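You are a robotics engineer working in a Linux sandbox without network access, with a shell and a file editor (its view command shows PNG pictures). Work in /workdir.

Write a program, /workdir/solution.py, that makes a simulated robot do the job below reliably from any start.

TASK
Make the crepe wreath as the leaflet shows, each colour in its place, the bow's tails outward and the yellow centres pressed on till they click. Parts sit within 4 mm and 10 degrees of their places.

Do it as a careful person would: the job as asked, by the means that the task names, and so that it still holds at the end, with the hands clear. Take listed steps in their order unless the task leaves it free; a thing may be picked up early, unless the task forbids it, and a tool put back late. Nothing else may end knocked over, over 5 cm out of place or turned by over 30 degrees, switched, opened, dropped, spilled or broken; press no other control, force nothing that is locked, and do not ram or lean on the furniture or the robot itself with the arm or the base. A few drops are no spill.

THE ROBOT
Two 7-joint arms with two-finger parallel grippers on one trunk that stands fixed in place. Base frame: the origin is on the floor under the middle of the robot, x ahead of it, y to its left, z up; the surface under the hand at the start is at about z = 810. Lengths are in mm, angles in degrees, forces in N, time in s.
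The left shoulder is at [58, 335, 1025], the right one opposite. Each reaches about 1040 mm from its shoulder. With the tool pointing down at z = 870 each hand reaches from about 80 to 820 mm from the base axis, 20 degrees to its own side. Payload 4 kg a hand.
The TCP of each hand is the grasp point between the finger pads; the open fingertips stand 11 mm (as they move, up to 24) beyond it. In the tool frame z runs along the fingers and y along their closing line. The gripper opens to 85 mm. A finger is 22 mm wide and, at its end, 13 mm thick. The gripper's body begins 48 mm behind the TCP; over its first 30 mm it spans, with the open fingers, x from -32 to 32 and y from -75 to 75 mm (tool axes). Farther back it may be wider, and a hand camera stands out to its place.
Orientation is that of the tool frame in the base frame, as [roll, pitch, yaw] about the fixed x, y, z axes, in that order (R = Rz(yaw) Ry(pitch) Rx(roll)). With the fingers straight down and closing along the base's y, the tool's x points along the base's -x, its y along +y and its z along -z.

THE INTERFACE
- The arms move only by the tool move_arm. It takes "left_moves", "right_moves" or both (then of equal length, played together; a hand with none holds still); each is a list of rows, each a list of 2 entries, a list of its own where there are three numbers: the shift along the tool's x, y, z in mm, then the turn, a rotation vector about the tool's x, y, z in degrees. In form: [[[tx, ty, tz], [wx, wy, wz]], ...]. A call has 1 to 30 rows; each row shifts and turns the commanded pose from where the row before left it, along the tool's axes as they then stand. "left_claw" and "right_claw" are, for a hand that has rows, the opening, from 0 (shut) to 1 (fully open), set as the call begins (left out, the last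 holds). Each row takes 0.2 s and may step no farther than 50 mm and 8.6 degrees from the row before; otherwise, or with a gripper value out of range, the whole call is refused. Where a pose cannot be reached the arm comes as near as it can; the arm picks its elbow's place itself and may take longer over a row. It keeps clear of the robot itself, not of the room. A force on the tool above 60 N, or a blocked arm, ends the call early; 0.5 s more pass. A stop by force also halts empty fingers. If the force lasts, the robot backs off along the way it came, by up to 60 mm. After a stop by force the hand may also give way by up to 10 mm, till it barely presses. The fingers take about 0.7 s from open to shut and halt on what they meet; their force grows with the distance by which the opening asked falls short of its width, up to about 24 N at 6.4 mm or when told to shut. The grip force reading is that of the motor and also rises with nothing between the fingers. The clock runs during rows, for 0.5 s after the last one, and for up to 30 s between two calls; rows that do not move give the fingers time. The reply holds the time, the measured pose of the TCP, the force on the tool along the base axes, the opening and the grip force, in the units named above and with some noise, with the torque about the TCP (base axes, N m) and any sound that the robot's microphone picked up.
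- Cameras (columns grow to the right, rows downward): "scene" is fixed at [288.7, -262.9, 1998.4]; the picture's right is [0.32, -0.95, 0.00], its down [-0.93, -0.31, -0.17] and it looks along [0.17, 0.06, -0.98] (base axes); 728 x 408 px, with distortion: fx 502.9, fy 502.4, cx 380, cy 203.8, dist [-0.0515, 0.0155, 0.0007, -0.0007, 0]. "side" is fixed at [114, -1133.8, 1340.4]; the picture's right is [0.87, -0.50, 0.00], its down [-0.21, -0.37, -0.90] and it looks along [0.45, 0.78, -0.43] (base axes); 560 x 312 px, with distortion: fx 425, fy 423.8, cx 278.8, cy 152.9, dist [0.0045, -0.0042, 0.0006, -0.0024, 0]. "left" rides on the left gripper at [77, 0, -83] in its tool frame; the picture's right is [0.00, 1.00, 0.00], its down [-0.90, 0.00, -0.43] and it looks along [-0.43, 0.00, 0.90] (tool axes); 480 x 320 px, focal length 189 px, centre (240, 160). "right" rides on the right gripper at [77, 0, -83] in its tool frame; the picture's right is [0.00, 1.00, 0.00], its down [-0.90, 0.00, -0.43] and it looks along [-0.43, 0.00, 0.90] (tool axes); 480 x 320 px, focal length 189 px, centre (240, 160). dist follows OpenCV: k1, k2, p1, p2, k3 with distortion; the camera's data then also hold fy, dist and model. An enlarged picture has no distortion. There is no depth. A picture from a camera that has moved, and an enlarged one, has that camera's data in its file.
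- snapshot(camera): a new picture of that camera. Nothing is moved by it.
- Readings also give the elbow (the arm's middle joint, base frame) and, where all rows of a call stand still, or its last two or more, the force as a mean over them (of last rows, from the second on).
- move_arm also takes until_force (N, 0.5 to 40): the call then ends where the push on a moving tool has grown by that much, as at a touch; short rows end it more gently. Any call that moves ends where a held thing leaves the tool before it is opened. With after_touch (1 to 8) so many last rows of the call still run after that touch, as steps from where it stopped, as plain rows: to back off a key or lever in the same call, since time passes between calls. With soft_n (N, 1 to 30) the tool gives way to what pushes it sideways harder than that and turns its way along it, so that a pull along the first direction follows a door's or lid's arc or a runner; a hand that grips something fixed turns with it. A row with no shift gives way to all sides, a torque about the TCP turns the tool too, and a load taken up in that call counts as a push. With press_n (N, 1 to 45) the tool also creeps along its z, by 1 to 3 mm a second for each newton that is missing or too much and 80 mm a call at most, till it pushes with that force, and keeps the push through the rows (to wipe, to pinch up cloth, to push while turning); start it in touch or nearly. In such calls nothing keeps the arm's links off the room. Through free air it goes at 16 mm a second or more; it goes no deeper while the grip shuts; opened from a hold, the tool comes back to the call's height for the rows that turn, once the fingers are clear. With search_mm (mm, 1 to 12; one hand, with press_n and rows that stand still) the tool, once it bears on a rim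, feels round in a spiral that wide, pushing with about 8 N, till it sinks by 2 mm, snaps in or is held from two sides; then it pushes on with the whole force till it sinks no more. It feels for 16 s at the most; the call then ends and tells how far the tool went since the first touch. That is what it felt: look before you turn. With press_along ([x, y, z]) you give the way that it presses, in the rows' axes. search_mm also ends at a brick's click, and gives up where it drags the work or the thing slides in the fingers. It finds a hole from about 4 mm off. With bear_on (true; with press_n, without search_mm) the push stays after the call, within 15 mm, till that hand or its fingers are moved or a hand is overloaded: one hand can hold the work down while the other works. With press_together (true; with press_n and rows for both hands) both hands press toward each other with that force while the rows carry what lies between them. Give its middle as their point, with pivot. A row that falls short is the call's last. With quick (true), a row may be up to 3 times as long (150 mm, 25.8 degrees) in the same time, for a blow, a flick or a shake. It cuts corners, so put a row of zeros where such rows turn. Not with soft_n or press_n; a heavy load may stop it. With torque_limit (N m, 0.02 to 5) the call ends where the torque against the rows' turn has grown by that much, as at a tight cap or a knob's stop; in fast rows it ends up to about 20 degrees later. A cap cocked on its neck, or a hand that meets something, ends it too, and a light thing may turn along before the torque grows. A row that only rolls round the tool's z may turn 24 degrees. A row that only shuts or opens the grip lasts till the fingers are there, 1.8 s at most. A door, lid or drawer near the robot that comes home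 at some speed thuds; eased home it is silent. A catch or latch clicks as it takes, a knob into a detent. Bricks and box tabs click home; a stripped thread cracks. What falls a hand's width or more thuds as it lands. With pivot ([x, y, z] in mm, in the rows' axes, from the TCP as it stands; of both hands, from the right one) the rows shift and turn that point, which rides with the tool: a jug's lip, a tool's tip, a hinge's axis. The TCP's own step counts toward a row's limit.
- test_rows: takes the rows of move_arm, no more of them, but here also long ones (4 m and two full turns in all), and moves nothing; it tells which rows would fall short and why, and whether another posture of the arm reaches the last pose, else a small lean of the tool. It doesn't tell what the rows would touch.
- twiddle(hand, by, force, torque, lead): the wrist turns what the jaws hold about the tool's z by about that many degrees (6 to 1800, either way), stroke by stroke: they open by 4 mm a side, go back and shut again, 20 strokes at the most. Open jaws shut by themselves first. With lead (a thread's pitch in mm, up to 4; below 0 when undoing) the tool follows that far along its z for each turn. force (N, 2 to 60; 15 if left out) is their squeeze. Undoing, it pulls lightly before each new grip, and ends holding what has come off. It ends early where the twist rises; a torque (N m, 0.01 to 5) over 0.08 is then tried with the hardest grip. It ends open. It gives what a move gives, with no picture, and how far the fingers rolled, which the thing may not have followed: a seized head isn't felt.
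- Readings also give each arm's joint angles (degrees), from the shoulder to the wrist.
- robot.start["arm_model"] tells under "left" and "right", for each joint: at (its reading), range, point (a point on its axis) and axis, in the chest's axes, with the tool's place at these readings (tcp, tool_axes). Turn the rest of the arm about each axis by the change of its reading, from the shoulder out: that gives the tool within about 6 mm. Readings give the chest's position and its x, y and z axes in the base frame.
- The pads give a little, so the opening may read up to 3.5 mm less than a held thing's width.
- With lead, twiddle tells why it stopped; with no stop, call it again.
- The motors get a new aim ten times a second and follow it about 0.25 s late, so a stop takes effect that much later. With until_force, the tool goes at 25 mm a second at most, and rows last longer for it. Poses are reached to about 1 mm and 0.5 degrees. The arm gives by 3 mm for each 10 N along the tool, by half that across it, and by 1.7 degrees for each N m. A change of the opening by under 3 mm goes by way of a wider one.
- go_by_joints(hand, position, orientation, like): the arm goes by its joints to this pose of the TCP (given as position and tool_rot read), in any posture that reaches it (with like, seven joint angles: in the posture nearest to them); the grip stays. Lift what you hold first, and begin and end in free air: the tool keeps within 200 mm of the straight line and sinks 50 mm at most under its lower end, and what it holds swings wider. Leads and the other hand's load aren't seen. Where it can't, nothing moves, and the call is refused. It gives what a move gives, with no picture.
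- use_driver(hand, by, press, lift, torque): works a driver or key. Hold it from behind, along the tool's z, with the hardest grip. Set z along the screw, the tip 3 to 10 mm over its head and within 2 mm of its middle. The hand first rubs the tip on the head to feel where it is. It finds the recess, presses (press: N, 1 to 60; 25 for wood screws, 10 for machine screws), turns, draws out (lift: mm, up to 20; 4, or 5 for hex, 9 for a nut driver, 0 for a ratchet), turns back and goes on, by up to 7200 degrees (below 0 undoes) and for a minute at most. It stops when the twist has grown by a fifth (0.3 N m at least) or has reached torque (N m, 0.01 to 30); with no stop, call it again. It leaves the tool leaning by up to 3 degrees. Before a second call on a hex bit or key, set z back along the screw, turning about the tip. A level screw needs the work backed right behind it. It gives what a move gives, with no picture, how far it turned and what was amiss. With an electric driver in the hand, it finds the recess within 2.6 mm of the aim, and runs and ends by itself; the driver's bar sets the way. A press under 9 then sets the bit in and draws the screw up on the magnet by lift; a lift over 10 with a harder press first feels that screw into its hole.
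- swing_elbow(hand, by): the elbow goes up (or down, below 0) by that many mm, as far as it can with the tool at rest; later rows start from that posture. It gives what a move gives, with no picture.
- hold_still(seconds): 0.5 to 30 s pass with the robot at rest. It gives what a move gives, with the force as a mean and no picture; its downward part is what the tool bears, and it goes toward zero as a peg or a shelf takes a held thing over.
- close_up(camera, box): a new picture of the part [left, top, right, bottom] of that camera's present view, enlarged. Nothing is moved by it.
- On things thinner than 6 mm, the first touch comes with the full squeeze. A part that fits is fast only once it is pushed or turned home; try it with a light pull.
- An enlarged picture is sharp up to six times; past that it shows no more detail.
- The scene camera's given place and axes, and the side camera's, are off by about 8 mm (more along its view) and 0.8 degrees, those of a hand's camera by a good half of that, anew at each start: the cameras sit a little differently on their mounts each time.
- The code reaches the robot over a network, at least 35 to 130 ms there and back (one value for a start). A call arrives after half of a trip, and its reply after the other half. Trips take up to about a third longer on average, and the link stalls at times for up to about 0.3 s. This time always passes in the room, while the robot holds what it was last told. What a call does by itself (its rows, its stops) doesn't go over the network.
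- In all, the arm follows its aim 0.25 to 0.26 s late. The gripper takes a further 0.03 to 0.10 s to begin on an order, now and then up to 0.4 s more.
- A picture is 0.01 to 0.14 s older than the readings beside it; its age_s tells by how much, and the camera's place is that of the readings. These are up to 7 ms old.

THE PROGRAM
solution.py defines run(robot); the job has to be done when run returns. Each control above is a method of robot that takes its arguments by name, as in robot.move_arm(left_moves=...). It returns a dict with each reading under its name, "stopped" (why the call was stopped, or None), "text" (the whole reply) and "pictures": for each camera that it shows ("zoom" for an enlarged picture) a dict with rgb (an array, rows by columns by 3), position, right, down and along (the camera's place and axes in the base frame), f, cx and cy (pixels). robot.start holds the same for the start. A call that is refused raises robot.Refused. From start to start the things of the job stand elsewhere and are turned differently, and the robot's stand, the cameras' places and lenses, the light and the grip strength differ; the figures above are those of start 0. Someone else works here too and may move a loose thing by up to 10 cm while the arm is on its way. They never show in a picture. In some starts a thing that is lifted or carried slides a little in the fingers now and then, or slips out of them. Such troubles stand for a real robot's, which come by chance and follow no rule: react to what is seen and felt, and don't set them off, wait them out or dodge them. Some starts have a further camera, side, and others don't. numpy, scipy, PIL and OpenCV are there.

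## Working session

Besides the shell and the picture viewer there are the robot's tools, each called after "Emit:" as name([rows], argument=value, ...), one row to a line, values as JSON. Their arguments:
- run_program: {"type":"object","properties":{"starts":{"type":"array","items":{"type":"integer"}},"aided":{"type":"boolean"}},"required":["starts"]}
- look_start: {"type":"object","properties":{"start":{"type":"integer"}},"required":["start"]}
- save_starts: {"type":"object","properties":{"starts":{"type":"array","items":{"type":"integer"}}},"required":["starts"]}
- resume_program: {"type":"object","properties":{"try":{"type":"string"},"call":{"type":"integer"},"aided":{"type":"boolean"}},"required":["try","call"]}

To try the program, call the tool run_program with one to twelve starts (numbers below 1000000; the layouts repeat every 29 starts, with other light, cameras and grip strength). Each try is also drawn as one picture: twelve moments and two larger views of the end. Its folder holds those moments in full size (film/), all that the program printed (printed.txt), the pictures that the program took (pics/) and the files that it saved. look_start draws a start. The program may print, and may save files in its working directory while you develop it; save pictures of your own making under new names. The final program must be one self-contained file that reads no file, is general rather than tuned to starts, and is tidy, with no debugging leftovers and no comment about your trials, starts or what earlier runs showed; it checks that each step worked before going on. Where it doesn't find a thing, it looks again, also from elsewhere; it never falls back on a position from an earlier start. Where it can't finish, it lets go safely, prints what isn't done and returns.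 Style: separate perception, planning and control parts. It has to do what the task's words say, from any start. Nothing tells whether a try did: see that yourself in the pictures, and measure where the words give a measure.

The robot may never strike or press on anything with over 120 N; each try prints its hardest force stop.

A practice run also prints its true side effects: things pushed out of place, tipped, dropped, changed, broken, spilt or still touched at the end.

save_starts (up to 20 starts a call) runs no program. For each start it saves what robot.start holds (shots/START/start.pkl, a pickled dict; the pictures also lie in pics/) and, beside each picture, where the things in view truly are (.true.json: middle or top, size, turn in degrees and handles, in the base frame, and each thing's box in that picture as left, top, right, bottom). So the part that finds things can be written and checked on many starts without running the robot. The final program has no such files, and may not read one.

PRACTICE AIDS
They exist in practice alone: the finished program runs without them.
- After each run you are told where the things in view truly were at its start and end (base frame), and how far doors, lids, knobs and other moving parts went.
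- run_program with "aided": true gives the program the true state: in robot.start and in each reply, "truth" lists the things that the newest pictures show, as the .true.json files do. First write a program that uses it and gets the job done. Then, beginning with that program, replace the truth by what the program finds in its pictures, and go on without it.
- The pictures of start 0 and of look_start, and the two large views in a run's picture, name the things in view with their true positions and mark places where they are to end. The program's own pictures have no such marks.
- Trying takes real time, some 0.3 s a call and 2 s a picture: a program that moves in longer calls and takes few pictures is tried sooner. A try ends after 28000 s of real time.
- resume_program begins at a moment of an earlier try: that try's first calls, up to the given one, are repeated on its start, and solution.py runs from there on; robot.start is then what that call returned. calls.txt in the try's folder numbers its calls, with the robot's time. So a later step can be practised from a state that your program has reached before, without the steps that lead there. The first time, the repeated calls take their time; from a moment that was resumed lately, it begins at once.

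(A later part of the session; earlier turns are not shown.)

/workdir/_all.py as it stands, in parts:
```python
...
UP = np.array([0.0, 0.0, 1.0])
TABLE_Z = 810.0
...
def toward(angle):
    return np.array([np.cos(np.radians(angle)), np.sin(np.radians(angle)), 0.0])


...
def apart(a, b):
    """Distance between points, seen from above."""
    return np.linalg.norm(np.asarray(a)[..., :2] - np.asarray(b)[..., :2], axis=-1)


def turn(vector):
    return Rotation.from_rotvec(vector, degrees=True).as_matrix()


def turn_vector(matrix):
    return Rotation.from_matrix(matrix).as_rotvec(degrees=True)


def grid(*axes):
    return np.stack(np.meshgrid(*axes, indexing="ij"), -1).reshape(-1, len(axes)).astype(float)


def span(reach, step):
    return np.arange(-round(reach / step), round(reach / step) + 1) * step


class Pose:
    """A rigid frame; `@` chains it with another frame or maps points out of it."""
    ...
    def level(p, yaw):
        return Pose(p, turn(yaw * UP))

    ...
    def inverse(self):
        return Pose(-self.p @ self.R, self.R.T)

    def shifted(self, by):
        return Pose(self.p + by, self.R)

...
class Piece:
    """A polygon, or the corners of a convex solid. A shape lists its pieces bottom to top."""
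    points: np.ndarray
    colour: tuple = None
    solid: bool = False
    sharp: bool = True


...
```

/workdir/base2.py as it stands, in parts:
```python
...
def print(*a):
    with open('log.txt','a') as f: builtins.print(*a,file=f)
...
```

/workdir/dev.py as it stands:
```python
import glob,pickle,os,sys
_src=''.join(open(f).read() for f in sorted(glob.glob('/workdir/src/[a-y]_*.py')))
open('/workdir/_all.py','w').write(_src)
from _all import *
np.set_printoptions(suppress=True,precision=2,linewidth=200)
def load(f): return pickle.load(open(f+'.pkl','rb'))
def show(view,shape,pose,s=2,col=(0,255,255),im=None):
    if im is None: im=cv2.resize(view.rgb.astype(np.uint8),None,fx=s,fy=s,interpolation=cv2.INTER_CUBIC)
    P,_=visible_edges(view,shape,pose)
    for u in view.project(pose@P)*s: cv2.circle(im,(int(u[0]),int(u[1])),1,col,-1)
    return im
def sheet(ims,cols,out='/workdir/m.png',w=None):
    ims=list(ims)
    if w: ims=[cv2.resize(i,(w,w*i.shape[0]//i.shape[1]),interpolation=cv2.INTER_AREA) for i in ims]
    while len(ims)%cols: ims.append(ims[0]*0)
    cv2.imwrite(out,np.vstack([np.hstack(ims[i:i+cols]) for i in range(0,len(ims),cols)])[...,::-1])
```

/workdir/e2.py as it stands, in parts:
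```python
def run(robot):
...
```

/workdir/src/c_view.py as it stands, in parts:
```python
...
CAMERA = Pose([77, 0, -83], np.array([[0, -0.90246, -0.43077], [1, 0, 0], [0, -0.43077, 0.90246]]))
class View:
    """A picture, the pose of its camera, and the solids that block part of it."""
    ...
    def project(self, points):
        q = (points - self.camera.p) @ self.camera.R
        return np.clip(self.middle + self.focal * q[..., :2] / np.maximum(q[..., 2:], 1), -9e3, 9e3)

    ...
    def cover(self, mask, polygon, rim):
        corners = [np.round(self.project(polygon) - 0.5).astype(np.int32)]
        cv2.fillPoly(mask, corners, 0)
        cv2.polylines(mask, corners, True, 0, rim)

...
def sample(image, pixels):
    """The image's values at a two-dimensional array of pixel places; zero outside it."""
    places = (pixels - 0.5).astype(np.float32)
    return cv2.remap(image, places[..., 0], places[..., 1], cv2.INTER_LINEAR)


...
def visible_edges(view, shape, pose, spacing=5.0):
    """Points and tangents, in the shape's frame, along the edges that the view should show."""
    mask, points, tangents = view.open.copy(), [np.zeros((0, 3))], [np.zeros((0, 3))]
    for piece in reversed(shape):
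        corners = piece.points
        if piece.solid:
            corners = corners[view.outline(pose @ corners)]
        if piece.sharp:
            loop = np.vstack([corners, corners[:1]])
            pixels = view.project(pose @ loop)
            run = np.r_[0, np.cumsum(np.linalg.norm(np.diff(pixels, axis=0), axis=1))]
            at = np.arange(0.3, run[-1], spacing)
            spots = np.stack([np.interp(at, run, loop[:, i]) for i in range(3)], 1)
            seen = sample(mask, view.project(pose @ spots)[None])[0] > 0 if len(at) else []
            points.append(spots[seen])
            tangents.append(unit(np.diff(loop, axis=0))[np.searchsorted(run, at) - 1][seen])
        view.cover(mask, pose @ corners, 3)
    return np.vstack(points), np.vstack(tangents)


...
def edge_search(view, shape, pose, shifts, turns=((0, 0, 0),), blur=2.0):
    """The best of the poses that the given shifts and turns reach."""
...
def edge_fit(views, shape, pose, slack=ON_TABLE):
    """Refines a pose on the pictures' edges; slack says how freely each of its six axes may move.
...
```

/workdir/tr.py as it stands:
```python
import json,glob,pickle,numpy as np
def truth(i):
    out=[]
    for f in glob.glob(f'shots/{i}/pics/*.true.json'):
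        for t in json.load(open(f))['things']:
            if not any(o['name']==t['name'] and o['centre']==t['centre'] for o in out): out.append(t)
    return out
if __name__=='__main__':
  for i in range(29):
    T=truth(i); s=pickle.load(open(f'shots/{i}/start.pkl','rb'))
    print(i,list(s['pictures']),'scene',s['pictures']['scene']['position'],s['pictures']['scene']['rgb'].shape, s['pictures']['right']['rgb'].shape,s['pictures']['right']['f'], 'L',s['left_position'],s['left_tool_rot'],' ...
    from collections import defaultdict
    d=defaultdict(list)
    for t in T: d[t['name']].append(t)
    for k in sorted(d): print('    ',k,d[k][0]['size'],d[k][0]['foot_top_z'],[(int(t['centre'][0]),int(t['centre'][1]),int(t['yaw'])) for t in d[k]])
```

View /workdir/m.png

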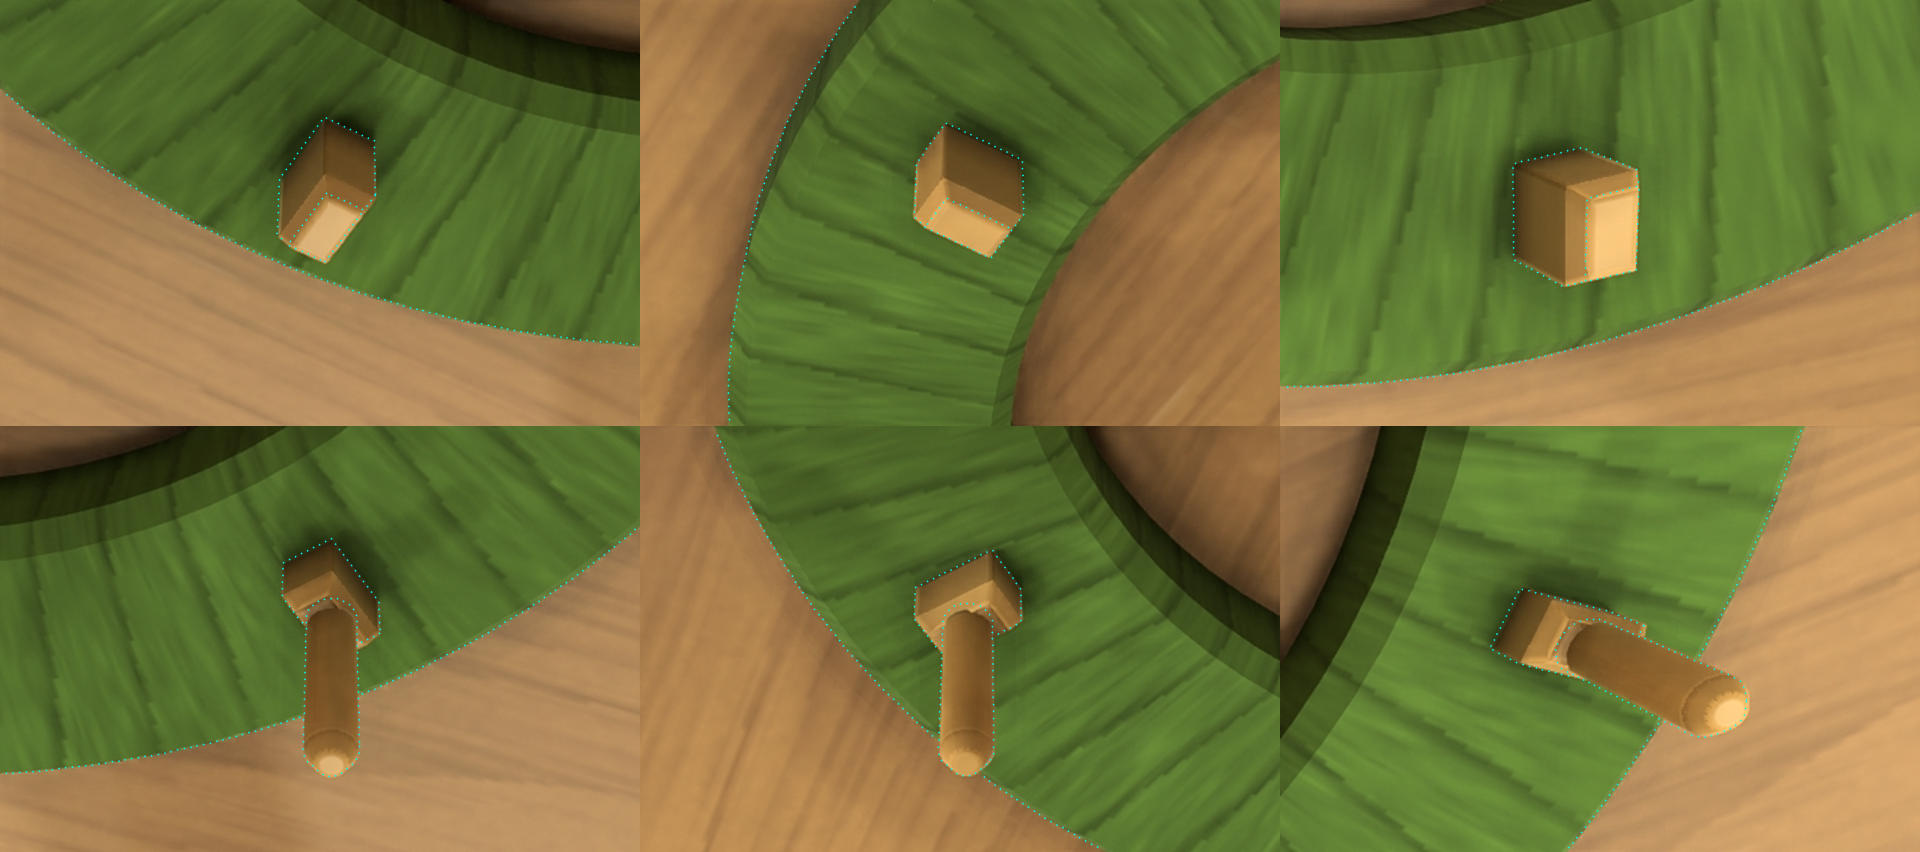

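```bash
cd /workdir; cat > src/b_shapes.py <<'E'
# ======================================================================================
# Shapes
# ======================================================================================

# Colours, as the logarithms of red, green and blue over those of the table top.
WOOD = (0.0, 0.0, 0.0)
RING_GREEN, LEAF_GREEN, HUB_GREEN = (-0.58, -0.08, -0.38), (-0.5, 0.08, -0.36), (-0.7, -0.25, -0.3)
RED, YELLOW = (0.12, -0.9, -0.32), (0.24, 0.25, -0.42)


@dataclass
class Piece:
    """A polygon, or the corners of a convex solid. A shape lists its pieces bottom to top."""
    points: np.ndarray
    colour: tuple = None
    solid: bool = False
    sharp: bool = True


def placed(shape, pose):
    return [replace(piece, points=pose @ piece.points) for piece in shape]


def circle(radius, z, corners=32):
    return np.array([radius * toward(a) + z * UP for a in np.arange(corners) * 360 / corners])


def oblong(x, y, z):
    return np.array([[x, y, z], [-x, y, z], [-x, -y, z], [x, -y, z]], float)


def lathe(profile, colour, corners=32):
    return Piece(np.vstack([circle(radius, z, corners) for radius, z in profile]), colour, True)


def block(layers, colour):
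    return Piece(np.vstack([oblong(*layer) for layer in layers]), colour, True)


def mirrored(points):
    return np.array(points, float) * [1, -1, 1]


def bow_shape():
    """The knot stands on the origin and the tails point along x."""
    tail = np.array([(11, 2.4, 1), (56.3, 15.3, 1), (46.6, 21, 0.8), (49.6, 31.9, 1), (8.9, 10.1, 1)])
    rim = np.array([(4.9, 9.1, 6.9), (5.7, 11, 8.3), (14.4, 34.5, 15), (16.8, 41.3, 11),
                    (17, 41.9, 6.5), (15.2, 37.4, 0)])
    loop = np.vstack([rim, rim * [-1, 1, 1]])
    return [Piece(tail, RED), Piece(mirrored(tail), RED),
            Piece(loop, RED, True), Piece(mirrored(loop), RED, True),
            block([(11, 8.9, 0), (10.7, 8.9, 18.8), (8.4, 8.6, 19.3)], RED)]


def leaf_shape():
    side = [(10, 5.8, 0.2), (15, 10.5, 1.1), (20, 13.5, 1.8), (25, 15.2, 2.3), (30, 15.6, 2.8),
            (36, 14.5, 3.1), (43, 11.2, 3.2), (50, 6.2, 2.6), (56.5, 0, 2.2)]
    blade = np.vstack([side, mirrored(side)[-2::-1]])
    return [Piece(blade, LEAF_GREEN), Piece(blade * [-1, 1, 1], LEAF_GREEN),
            lathe([(10.05, 0), (10.05, 8.8)], HUB_GREEN),
            Piece(circle(10.05, 8.8)), Piece(oblong(6, 4, 8.8))]


def bloom_shape(petal_colour, core_colour):
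    side = [(35.1, 0, 6.3), (33.5, 2.7, 5.9), (33.5, 5.6, 7.1), (30.1, 7.7, 7.1), (27.3, 9.9, 7.3),
            (25.5, 10.5, 7)]
    petal = np.vstack([mirrored(side)[-2:0:-1], side])
    return [Piece(np.vstack([petal @ turn(45 * k * UP).T for k in range(8)]), petal_colour),
            Piece(circle(14, 4), core_colour, sharp=False),
            Piece(circle(7.93, 12.5)), Piece(circle(3.42, 12.5))]


def centre_shape():
    return [lathe([(10.42, 0), (10.55, 8.5), (10.4, 9.65), (7.2, 12.2), (4, 13.5)], YELLOW)]


def pin_shape(start):
    return [lathe([(3, start), (3, 27.8), (1.6, 30)], WOOD, 16)]


RING_TOP, RING_RADIUS, PEG_CIRCLE, PEGS = 14.0, 120.0, 100.0, 7
RING = [lathe([(RING_RADIUS, 0), (RING_RADIUS, 10.9), (117.1, 13.9)], RING_GREEN, 96),
        Piece(circle(80, 11), WOOD, sharp=False)]
KEY = [block([(5.55, 3.55, 0), (5.55, 3.55, 10.2), (4.5, 2.5, 12.5)], WOOD),
       Piece(oblong(4.5, 2.5, 12.5))]
FOOT = [block([(5.5, 3.5, 0), (5.5, 3.5, 6), (4.5, 2.6, 8.3)], WOOD)]


@dataclass(eq=False)
class Kind:
    name: str
    shape: list
    radius: float       # of its whole outline
    height: float
    symmetry: float     # the turn after which it looks the same; 0 for a round part
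    hub: float          # the width at which it is gripped
    tip_height: float   # how far above its base the fingertips grip it
    seat: float         # the height of its base over the ring's top, once it is on
    press: float        # the force that brings it home

    @property
    def turns(self):
        return np.arange(0, self.symmetry, 15) if self.symmetry > 45 else [0]


def bloom(colour, petal_colour, core_colour):
    return Kind(f"{colour} bloom", bloom_shape(petal_colour, core_colour), 35, 13, 45, 15.9, 6.4, 9, 8)


BOW = Kind("bow", bow_shape(), 59, 21, 360, 22.2, 4, 0, 8)
LEAF = Kind("leaf pair", leaf_shape(), 57, 9, 180, 20.1, 1.2, 0, 8)
WHITE = bloom("white", (0.37, 0.6, 0.92), (0.2, 0.42, 0.55))
PINK = bloom("pink", (0.36, 0.26, 0.68), (0.05, -0.42, 0.15))
ORANGE = bloom("orange", (0.37, 0.26, 0.15), (0.16, -0.24, -0.36))
CENTRE = Kind("yellow centre", centre_shape(), 10.5, 14, 0, 20.5, 1.5, 22.2, 16)
BLOOMS = (PINK, WHITE, ORANGE)
KINDS = (BOW, LEAF, *BLOOMS, CENTRE)

# The leaflet's steps, as (kind, peg). Peg 0 is the short key; the rest count anticlockwise.
STEPS = ([(BOW, 0)] + [(LEAF, peg) for peg in range(1, PEGS)]
         + [(BLOOMS[(peg - 1) % 3], peg) for peg in range(1, PEGS)]
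         + [(CENTRE, peg) for peg in range(1, PEGS)])


def peg_pose(peg):
    """The foot of a peg in the ring's frame, x pointing outward."""
    angle = peg * 360 / PEGS
    return Pose.level(PEG_CIRCLE * toward(angle) + RING_TOP * UP, angle)


def peg_height(peg):
    return 30.0 if peg else 12.5


def seat_pose(kind, peg):
    """Where a part belongs in the ring's frame. Petals line up with the bow, leaves with the peg."""
    foot = peg_pose(peg)
    return Pose.level(foot.p + kind.seat * UP, 0 if kind in BLOOMS else foot.yaw)


def wreath_shape(mounted):
    """The ring with its pegs and the parts, given as (kind, peg), that are on it."""
    parts, pegs = [], []
    for kind, peg in sorted(mounted, key=lambda step: step[0].seat + step[0].height):
        parts += placed(kind.shape, seat_pose(kind, peg))
    for peg in range(PEGS):
        stack = max((kind.seat + kind.height for kind, on in mounted if on == peg), default=0)
        if not stack:
            pegs += placed(FOOT + pin_shape(8.3) if peg else KEY, peg_pose(peg))
        elif stack < peg_height(peg):
            pegs += placed(pin_shape(stack), peg_pose(peg))
    return RING + parts + pegs


# The leaflet's card leans back from its lower edge, which lies along y through the origin.
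CARD_WIDTH, CARD_BACK, CARD_TOP = 422.0, 153.0, 263.0
CARD_STAND = grid([0, 1], [-CARD_WIDTH / 2, CARD_WIDTH / 2], [0, CARD_TOP])
CARD_STAND[:, 0] = np.where(CARD_STAND[:, 0] + CARD_STAND[:, 2] > 0, CARD_BACK, 0)

FINGER_WIDTH, FINGER_REACH = 22.0, 24.1


def finger_reach(opening):
    """How far beyond the TCP the fingertips stand."""
    return np.interp(opening, [0, 21, 42, 65, 85], [23.9, FINGER_REACH, 22.4, 18, 11.5])


def gripper_solids(opening):
    """What the hand's own camera sees of the gripper, in the tool's frame."""
    tip, inner = finger_reach(opening), opening / 2
    finger = grid([-11.5, 11.5], [inner, inner + 7.5], [tip, tip - 38])
    link = np.vstack([grid([-20, 20], [inner + 3, inner + 24], [tip - 41]),
                      grid([-8, 8], [inner + 14], [tip - 8]),
                      grid([-20, 20], [6, 75], [-58])])
    return [finger, link, mirrored(finger), mirrored(link), grid([-20, 30], [-35, 35], [-48, -62])]


# Straight edges on one side of the fully open gripper, in the tool's frame, as their two ends.
GRIPPER_EDGES = np.array([
    [10.81, -49.51, -24.61, 10.83, -49.43, 5.09], [10.86, -44.34, -24.69, 10.93, -44.27, 4.87],
    [11.05, -48.30, -26.16, 11.14, -44.58, -26.21], [10.00, -49.42, 9.42, 9.59, -44.28, 9.87],
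    [5.88, -42.88, 11.74, -4.54, -42.88, 11.73], [-11.47, -42.98, 6.16, -11.30, -42.89, -24.96],
    [-11.53, -45.73, -25.67, -11.89, -43.53, -25.39], [16.76, -30.27, -47.98, 16.97, -22.94, -56.55],
    [10.14, -14.92, -48.16, 10.11, -8.36, -48.16], [10.13, -7.25, -48.34, 10.16, -1.89, -49.75],
    [9.66, -15.54, -49.35, 7.32, -16.13, -51.56], [7.01, -56.24, -21.39, 6.56, -56.55, -11.38],
]).reshape(-1, 2, 3)


E
python3 - <<'E'
s=open('/workdir/src/c_view.py').read()
s=s.replace("""        if piece.sharp:
            loop = np.vstack([corners, corners[:1]])
""","""        if piece.sharp:
            loop = np.vstack([corners, corners[:1]]) if len(corners) > 2 else corners
""").replace("""        view.cover(mask, pose @ corners, 3)
    return""","""        if len(corners) > 2:
            view.cover(mask, pose @ corners, 3)
    return""").replace("at = np.arange(0.3, run[-1], spacing)","at = np.arange(spacing / 2, run[-1], spacing)")
s+='''def camera_mount(picture):
    """The hand camera's true pose in the tool's frame, from a picture of the open gripper."""
    view = View(picture, CAMERA)
    shape = [Piece(ends) for ends in np.vstack([GRIPPER_EDGES, mirrored(GRIPPER_EDGES)])]
    pose = edge_search(view, shape, Pose(), grid(*[span(16, 1)] * 3), blur=3)
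    pose = edge_search(view, shape, pose, grid(*[span(1.5, 0.3)] * 3), blur=1.5)
    pose, (share,) = edge_fit([view], shape, pose, np.array([20, 20, 20, 1, 1, 1]))
    return pose.inverse() @ CAMERA, share


'''
open('/workdir/src/c_view.py','w').write(s)
E
cat > src/d_spot.py <<'E'
# ---- Colours -------------------------------------------------------------------------

def table_colour(view):
    pixels = view.smooth[view.open > 0]
    red, green, blue = np.log(pixels + 10).T
    brown = (abs(red - blue - 0.7) < 0.35) & (abs(red - green - 0.22) < 0.2) & (green > 4.1)
    return np.median(pixels[brown] if brown.any() else pixels, axis=0)


def tones(log_colours):
    """Red over green, green over blue, and brightness."""
    return (log_colours @ [[1, 0, 0], [-1, 1, 0.6], [0, -1, 0]]).astype(np.float32)


def bareness(tone):
    """1 for the table's hue, falling to 0 for any other."""
    return np.exp(-(tone[..., :2] ** 2).sum(-1) / 0.15 ** 2)


class Chart:
    """A view redrawn from straight above, in tones relative to the table's."""

    STEP = 2.5

    def __init__(self, view, middle, reach, z):
        xs, ys = middle[0] + span(reach[0], self.STEP), middle[1] + span(reach[1], self.STEP)
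        self.places = grid(xs, ys, [z]).reshape(len(xs), len(ys), 3)
        pixels, self.table = view.project(self.places), table_colour(view)
        self.seen = (sample(view.open, pixels) > 0).astype(np.float32)
        self.tone = tones(np.log((sample(view.smooth, pixels) + 10) / (self.table + 10)))
        bare = bareness(self.tone) * self.seen
        light, weight = (cv2.GaussianBlur(image, (0, 0), 16) for image in (bare * self.tone[..., 2], bare))
        self.tone[..., 2] -= light / (weight + 0.02)
        self.tone *= self.seen[..., None]
        self.foreign = self.seen - bare

    def painting(self, shape, yaw):
        """The shape's expected tones from above, and the margin of table around it."""
        fine = 4
        half = int(max(apart(piece.points, UP).max() for piece in shape) / self.STEP) + 7
        image = np.zeros((fine * (2 * half + 1),) * 2 + (3,), np.float32)
        for piece in placed(shape, Pose.level((0, 0, 0), yaw)):
            if piece.colour is not None:
                corners = ((piece.points[:, 1::-1] / self.STEP + half + 0.5) * fine).astype(np.int32)
                colour = np.minimum(piece.colour, np.log(265 / (self.table + 10)))
                cv2.fillPoly(image, [cv2.convexHull(corners) if piece.solid else corners],
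                             tones(colour).tolist())
        image = cv2.GaussianBlur(cv2.resize(image, (2 * half + 1,) * 2, interpolation=cv2.INTER_AREA),
                                 (0, 0), 0.9)
        size = np.linalg.norm(image, axis=2)
        outside = cv2.distanceTransform((size < 0.2 * size.max()).astype(np.uint8), cv2.DIST_L2, 3)
        return image, (outside < 5).astype(np.float32), ((outside >= 2) & (outside < 5)).astype(np.float32)

    def spot(self, shape, turns, least, least_seen=0.8):
        """Places where the shape's colours show, as (score, pose); a perfect match scores 1."""
        def correlate(image, kernel):
            return cv2.filter2D(image, -1, kernel, borderType=cv2.BORDER_CONSTANT)

        scores, energy = [], (self.tone ** 2).sum(2)
        for yaw in turns:
            image, window, margin = self.painting(shape, yaw)
            power = (image ** 2).sum(2)
            shown = correlate(self.seen, power)
            match = sum(correlate(self.tone[..., i], image[..., i]) for i in range(3))
            score = 2 * match / (shown + correlate(energy, window) + 1e-3)
            score -= 0.3 * correlate(self.foreign, margin / margin.sum())
            scores.append(score * (shown > least_seen * power.sum()))
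        best, which = np.max(scores, axis=0), np.argmax(scores, axis=0)
        peaks = np.argwhere((best >= cv2.dilate(best, np.ones((9, 9)))) & (best > least))
        return sorted(((best[i, j], Pose.level([*self.places[i, j, :2], TABLE_Z], turns[which[i, j]]))
                       for i, j in peaks), key=lambda found: -found[0])


def find_leaflet(views):
    """The pose of the card: pale inside its lower corners, with table just outside them."""
    def probes(gap):
        across = np.linspace(-200, 200, 15)
        front = grid([-gap], across, [0]) if gap > 0 else grid([-gap / 2], across, [3 - gap * 0.87])
        sides = [(z * CARD_BACK / CARD_TOP, side * (CARD_WIDTH / 2 + gap), z)
                 for z in (8, 20, 32, 44, 56) for side in (-1, 1)]
        return np.vstack([front, sides])

    points = np.vstack([probes(12), probes(-12), probes(-40)])
    signs = np.repeat([1, -0.5, -0.5], len(points) // 3) * 3 / len(points)
    maps = []
    for view in views:
        bare = bareness(tones(np.log((view.smooth + 10) / (table_colour(view) + 10))))
        maps.append(cv2.GaussianBlur((bare - 0.5) * view.open, (0, 0), 1.5))
    best = -1.0, Pose([750, -150, TABLE_Z])
    for shifts, turns in ((grid(span(320, 10), span(450, 12), [0]), span(30, 5)),
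                          (grid(span(14, 2), span(18, 3), [0]), span(4, 1))):
        start = best[1]
        for yaw in turns:
            pose = Pose.level(start.p, start.yaw + yaw)
            places = (pose @ points) + shifts[:, None]
            scores = np.mean([sample(image, view.project(places)) @ signs
                              for view, image in zip(views, maps)], axis=0)
            if scores.max() > best[0]:
                best = scores.max(), pose.shifted(shifts[scores.argmax()])
    return best


WORK_MIDDLE, WORK_REACH = (620, -150), (520, 850)


def find_parts(views, least=0.55):
    """Every part that the views show lying flat, as (score, kind, pose), best first."""
    seen = []
    for view in views:
        chart = Chart(view, WORK_MIDDLE, WORK_REACH, TABLE_Z + 6)
        seen += [(score, kind, pose) for kind in KINDS
                 for score, pose in chart.spot(kind.shape, kind.turns, least)]
    found = []
    for score, kind, pose in sorted(seen, key=lambda item: -item[0]):
        if all(apart(pose.p, other.p) > 0.45 * (kind.radius + rival.radius) + 5 for _, rival, other in found):
            found.append((score, kind, pose))
    return found


E
cat > t7.py <<'E'
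from dev import *
from tr import truth
import time
M=pickle.load(open('mounts.pkl','rb'))
def mount(st,h): c=M[st,h];return Pose(CAMERA.p+c[:3],CAMERA.R@turn(c[3:]))
def view(f,st,h,extra=()):
    p=load(f);T=Pose(p['tp'],p['tR']);v=View(p,T@mount(st,h),[T@s for s in gripper_solids(p['w'])]+list(extra));v.truth=p.get('truth');return v
NAME={'leaf pair':LEAF,'crepe bow':BOW,'small flower centre':CENTRE,'pink crepe bloom':PINK,'white crepe bloom':WHITE,'orange crepe bloom':ORANGE}
if __name__=='__main__':
  ims=[]
  for d in sorted(glob.glob('runs/009_start*')+glob.glob('runs/006_start*')):
    st=int(d.split('start')[1]);t0=time.time()
    if '009' in d:
      for h in ('left','right'):
        m,s=camera_mount(load(f'{d}/{h}_fc'));e=m.inverse()@mount(st,h)
        if s<.8 or abs(e.p).max()>.2: print(' mount',h,e.p,turn_vector(e.R),s)
    F=[(f[:-4],f.split('/')[-1].split('_')[0]) for f in sorted(glob.glob(d+'/*_sur?.pkl'))]
    t1=time.time();s,L=find_leaflet([view(f,st,h) for f,h in F if f[-1] in '03']);t2=time.time()
    V=[view(f,st,h,[L@CARD_STAND]) for f,h in F]
    R=max((r for v in V for r in Chart(v,WORK_MIDDLE,WORK_REACH,822).spot(RING,[0],.4,.6)),key=lambda r:r[0])
    V=[view(f,st,h,[L@CARD_STAND,R[1]@RING[0].points]) for f,h in F]
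    P=find_parts(V,.45);t3=time.time();T=truth(st);rt=[t for t in T if 'ring' in t['name']][0]
    print(d,'leaflet %.2f'%s,L.p[:2],round(L.yaw),'ring %.2f'%R[0],R[1].p[:2]-rt['centre'][:2],'t %.1f %.1f %.1f'%(t1-t0,t2-t1,t3-t2))
    out=[];em=0
    for k in KINDS:
        out.append(k.name[:3]+' '+' '.join('%d'%(s*100) for s,kk,p in P if kk is k))
    for t in T:
        if t['name'] in NAME:
            k=NAME[t['name']];c=np.array(t['centre'])-(19.6*toward(t['yaw']) if k is BOW else 0);e=min([apart(p.p,c) for s,kk,p in P if kk is k]+[999]);em=max(em,e)
    print('    ',' | '.join(out),'max err %.1f'%em)
    if len(ims)<4 and st in (8,24,5,10):
        im=V[0].rgb*(.5+.5*V[0].open[...,None]);ims.append(im.astype(np.uint8))
  sheet(ims,2)
E
python3 t7.py
```

```text
Still running in the background as job /tmp/bash_jobs.1000/22e5a23a3dee (pid 2666).
```

View /workdir/m.png

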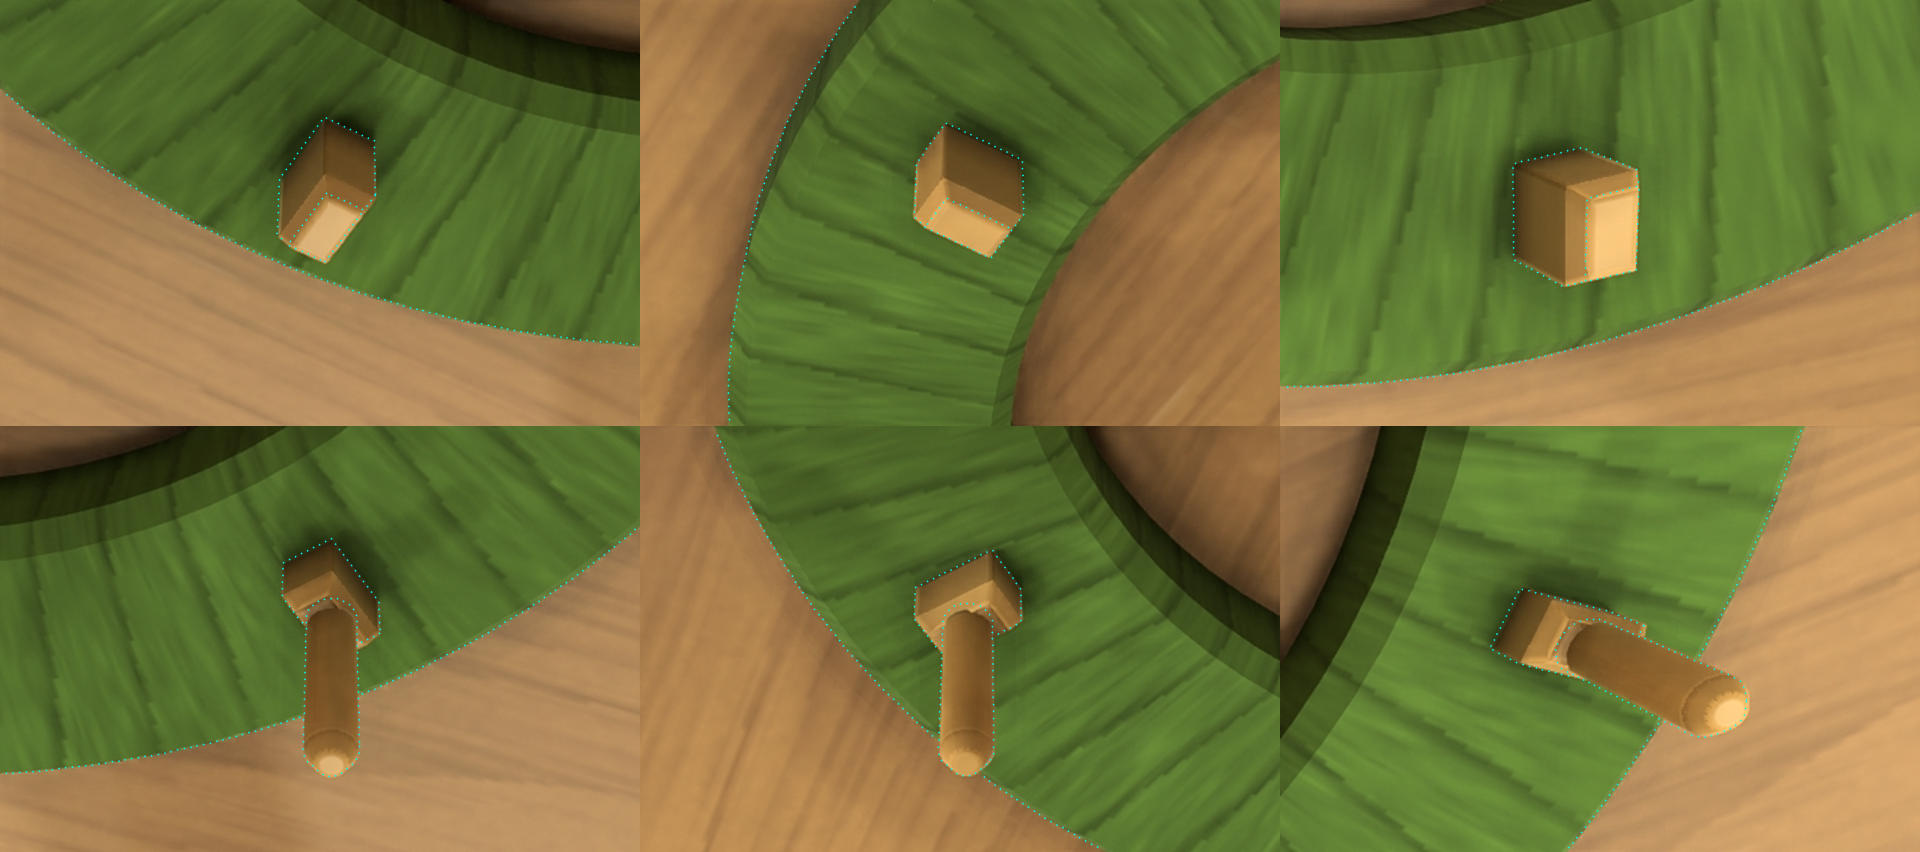

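```bash
sleep 100; cat /tmp/bash_jobs.1000/22e5a23a3dee/stdout /tmp/bash_jobs.1000/22e5a23a3dee/stderr; cat /tmp/bash_jobs.1000/22e5a23a3dee/rc
```

```text
cat: /tmp/bash_jobs.1000/22e5a23a3dee/rc: No such file or directory
```

```bash
cat /tmp/bash_jobs.1000/22e5a23a3dee/stdout /tmp/bash_jobs.1000/22e5a23a3dee/stderr
```

```text
runs/006_start0 leaflet 0.92 [ 736. -147.] -1 ring 0.95 [-1.5 -2.5] t 0.0 1.0 30.3
     bow 92 | lea 95 94 93 91 91 72 62 61 59 58 58 57 57 57 46 | pin 94 91 | whi 96 95 76 67 65 65 65 64 64 63 63 63 62 61 61 60 60 59 57 55 55 55 55 55 55 54 53 53 53 53 53 53 52 52 52 52 52 52 52 52 52 52 51 51 51 51 51 51 51 51 50 50 50 49 49 48 48 48 48 47 47 47 46 46 | ora 87 78 | yel 89 88 86 85 83 73 60 60 max err 9.0
runs/006_start10 leaflet 0.87 [ 738. -267.] -1 ring 0.95 [-1.   1.5] t 0.0 0.7 37.8
     bow 91 | lea 97 91 89 89 85 64 63 61 60 58 56 55 53 51 50 48 47 | pin 93 90 46 | whi 97 94 67 66 66 65 64 64 63 63 63 62 61 60 58 56 55 53 53 53 53 52 52 52 52 52 52 52 52 52 52 51 51 51 51 51 51 51 50 50 50 50 50 49 49 49 49 49 48 48 48 48 48 48 48 48 47 47 47 46 46 45 45 45 | ora 84 82 | yel 93 89 88 88 86 84 68 max err 31.1
runs/006_start12 leaflet 0.95 [ 736. -120.] 0 ring 0.95 [-1.5 -3. ] t 0.0 0.8 32.0
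     bow 93 | lea 97 92 91 90 90 88 57 57 56 56 56 55 54 54 53 51 50 50 47 | pin 92 92 50 | whi 94 93 75 68 67 66 66 65 64 64 64 61 60 60 60 60 59 57 57 54 54 54 54 53 53 53 53 52 52 52 52 52 52 52 51 51 51 51 51 51 51 51 50 50 50 50 50 50 49 49 49 49 49 49 48 48 48 47 | ora 91 87 | yel 94 93 93 92 92 88 60 max err 2.7
runs/006_start13 leaflet 0.87 [ 738. -216.] -1 ring 0.95 [-3.  1.] t 0.0 0.8 30.6
     bow 92 | lea 96 95 94 92 91 91 76 58 57 57 57 56 55 54 54 51 51 48 | pin 93 92 | whi 95 93 68 67 67 67 66 64 64 62 62 62 59 59 58 56 56 55 55 54 54 54 53 53 53 53 53 53 53 52 52 52 52 52 51 51 51 51 51 51 51 51 50 50 49 49 49 49 49 48 48 48 48 47 47 47 47 46 46 45 | ora 71 71 | yel 93 92 87 87 86 84 max err 5.1
runs/006_start17 leaflet 0.95 [738. -72.] 0 ring 0.94 [-3.  -2.5] t 0.0 0.7 29.8
     bow 91 | lea 97 96 96 95 92 88 64 63 61 59 59 58 57 57 57 57 57 | pin 94 90 53 45 | whi 92 92 68 68 67 66 66 66 65 65 65 64 64 63 63 62 61 60 60 59 59 58 57 57 57 56 56 54 54 54 54 53 53 53 53 53 53 53 53 52 52 52 52 52 52 52 51 51 51 51 51 51 50 50 50 50 50 49 49 48 47 | ora 87 85 | yel 96 94 93 93 92 91 61 49 max err 3.8
runs/006_start5 leaflet 0.92 [ 712. -207.] 2 ring 0.95 [-3.  -2.5] t 0.0 0.7 30.2
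     bow 94 | lea 97 96 92 91 91 89 65 64 63 62 61 58 58 58 58 58 57 57 | pin 93 92 | whi 95 91 68 67 67 67 67 66 66 65 64 63 61 61 60 60 60 60 59 59 58 58 56 55 54 54 54 54 54 54 54 53 53 53 53 52 52 52 52 51 51 51 50 50 50 50 50 50 50 49 49 49 47 47 47 | ora 85 70 | yel 93 92 91 90 89 89 max err 5.4
runs/009_start0 leaflet 0.91 [ 734. -147.] -1 ring 0.94 [-1.5  0. ] t 2.0 1.5 52.9
     bow 93 | lea 96 95 92 91 90 89 65 64 64 63 62 60 59 58 58 57 54 50 | pin 94 93 | whi 96 96 77 71 70 67 67 67 67 66 66 66 66 66 66 66 66 66 65 65 65 65 63 61 60 59 57 55 55 55 55 54 54 53 53 53 53 53 53 53 53 53 53 53 53 53 52 52 52 52 52 52 52 52 52 52 52 52 52 51 51 51 51 51 51 50 50 48 48 48 47 46 46 45 45 | ora 85 85 | yel 92 91 90 88 88 83 max err 5.6
 mount left [-0.23 -2.67  5.64] [-0.04  0.12 -0.01] 0.6729857819905213
 mount right [-0.23 -0.15  0.1 ] [-0.08  0.09 -0.05] 0.9941520467836257
runs/009_start14 leaflet 0.93 [814. -69.] 1 ring 0.95 [-2.5  1.5] t 3.6 2.3 61.5
     bow 91 | lea 97 96 95 94 94 93 65 62 60 59 59 58 58 58 57 57 56 55 47 | pin 93 93 50 | whi 94 93 70 67 66 66 66 65 65 65 65 64 64 64 64 63 62 62 62 62 61 59 58 57 56 53 53 53 53 53 53 53 53 52 52 52 52 52 52 52 52 52 52 51 51 51 51 51 51 51 50 50 50 50 50 50 49 48 48 48 48 48 48 48 47 47 | ora 87 87 | yel 95 93 93 92 88 88 max err 3.4
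runs/009_start15 leaflet 0.87 [ 836. -216.] -1 ring 0.95 [-0.5 -3. ] t 2.3 1.6 54.0
     bow 88 | lea 95 94 93 91 90 88 67 63 63 63 62 59 59 57 57 56 56 56 46 | pin 94 93 | whi 97 95 69 67 67 66 66 66 64 64 64 64 64 63 63 62 62 62 61 60 59 59 59 58 57 55 55 55 55 55 53 53 53 53 53 53 53 53 53 53 52 52 52 52 52 52 51 51 51 51 51 51 50 50 50 50 50 49 49 49 48 48 48 48 47 47 46 46 45 45 45 45 | ora 85 75 | yel 94 94 86 84 79 78 max err 4.0
runs/009_start17 leaflet 0.94 [738. -72.] 0 ring 0.95 [-3.  0.] t 3.2 2.4 60.5
     bow 92 | lea 97 97 95 95 92 90 67 66 61 61 60 59 59 59 58 58 58 53 | pin 95 91 | whi 93 91 73 71 70 67 66 66 66 66 66 66 65 65 65 65 65 64 64 64 62 62 62 60 58 58 57 56 56 55 55 54 54 54 54 53 53 53 53 53 53 53 52 52 52 52 52 52 52 52 52 52 52 52 52 52 52 52 52 52 52 52 52 52 52 52 52 52 51 51 51 51 51 51 51 51 50 50 50 50 48 48 48 48 | ora 88 85 | yel 94 94 93 93 91 90 max err 5.5
runs/009_start21 leaflet 0.91 [ 762. -195.] -1 ring 0.93 [-2. -5.] t 2.8 2.3 53.6
     bow 92 | lea 96 94 93 92 92 92 61 61 60 60 60 58 58 58 56 56 55 54 47 | pin 93 91 45 | whi 96 95 73 70 69 67 66 65 65 65 65 64 64 63 63 62 62 62 61 61 59 59 58 56 56 55 53 53 53 53 53 53 53 53 53 53 52 52 52 52 52 52 52 52 52 52 52 52 51 51 51 51 51 51 51 51 50 50 50 50 50 50 50 50 50 50 49 48 48 46 | ora 88 86 | yel 95 93 93 92 92 91 max err 3.6
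runs/009_start24 leaflet 0.89 [ 736. -216.] -1 ring 0.91 [-1.5  0.5] t 2.3 1.5 40.1
     bow 88 | lea 97 92 92 92 92 88 65 61 61 61 59 59 57 57 56 55 54 51 47 | pin 93 90 | whi 93 93 76 75 70 68 66 66 66 65 65 65 65 65 65 65 65 65 65 64 63 62 61 61 60 57 57 57 55 55 54 54 54 54 54 54 54 53 53 53 53 53 53 53 53 53 53 53 53 52 52 52 52 52 52 52 52 52 52 51 51 50 50 50 50 50 50 49 49 49 49 49 48 48 47 47 47 46 46 46 46 | ora 84 84 | yel 94 93 92 91 87 86 max err 5.8
runs/009_start26 leaflet 0.90 [ 724. -243.] -2 ring 0.94 [ 0.5 -2.5] t 2.0 1.4 39.4
     bow 94 | lea 96 96 92 91 91 67 65 63 62 61 58 58 57 57 57 45 | pin 93 91 | whi 93 91 77 72 68 67 67 67 66 66 66 66 66 66 66 65 65 65 65 65 65 64 63 62 61 61 59 59 58 57 57 56 55 55 54 54 54 53 53 53 53 53 53 53 53 53 53 53 53 53 53 53 53 53 52 52 52 52 52 52 52 51 51 50 50 49 49 49 47 47 47 46 45 45 | ora 87 86 | yel 94 92 90 88 88 85 54 max err 20.6
runs/009_start3 leaflet 0.92 [ 738. -120.] 0 ring 0.93 [-1.  -1.5] t 2.0 1.4 39.5
     bow 87 | lea 97 97 96 94 92 91 73 59 58 57 57 57 56 56 55 55 54 48 45 | pin 92 88 | whi 96 94 75 71 70 70 69 68 67 67 66 66 66 65 65 65 65 65 65 63 63 63 62 61 60 60 59 58 57 57 56 56 56 55 55 55 54 54 54 54 54 53 53 53 53 53 53 53 53 53 53 53 53 53 53 51 51 51 51 50 50 49 49 49 49 49 48 48 48 48 48 48 48 47 47 45 45 | ora 87 83 | yel 93 90 90 84 82 82 61 max err 3.9
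runs/009_start8 leaflet 0.89 [ 868. -192.] 1 ring 0.95 [-1.5 -1.5] t 2.1 1.4 41.9
     bow 90 | lea 96 95 94 93 90 89 65 65 64 61 58 58 57 56 56 56 55 53 50 46 45 | pin 92 92 | whi 92 92 76 75 73 73 70 70 70 68 67 66 66 65 65 64 64 64 64 62 62 59 58 58 57 57 57 56 56 56 56 56 56 56 56 56 55 55 55 55 55 55 55 54 54 54 53 53 50 49 | ora 85 71 | yel 92 90 89 86 86 79 max err 4.7
runs/009_start9 leaflet 0.93 [700. -99.] 2 ring 0.95 [-3.  0.] t 2.1 1.6 40.6
     bow 95 | lea 97 96 96 95 90 90 63 61 60 59 58 58 58 57 56 56 56 56 56 | pin 92 91 | whi 95 93 76 73 73 70 67 67 67 67 67 66 66 66 65 65 65 65 65 65 64 64 64 64 62 61 60 59 56 55 55 54 54 53 53 53 53 53 53 53 53 53 53 53 52 52 52 52 52 52 52 52 52 52 52 52 52 52 52 52 52 52 52 52 52 52 52 51 51 51 51 51 51 50 50 50 50 50 50 49 47 47 45 | ora 86 85 | yel 94 93 93 92 89 88 max err 3.4
```

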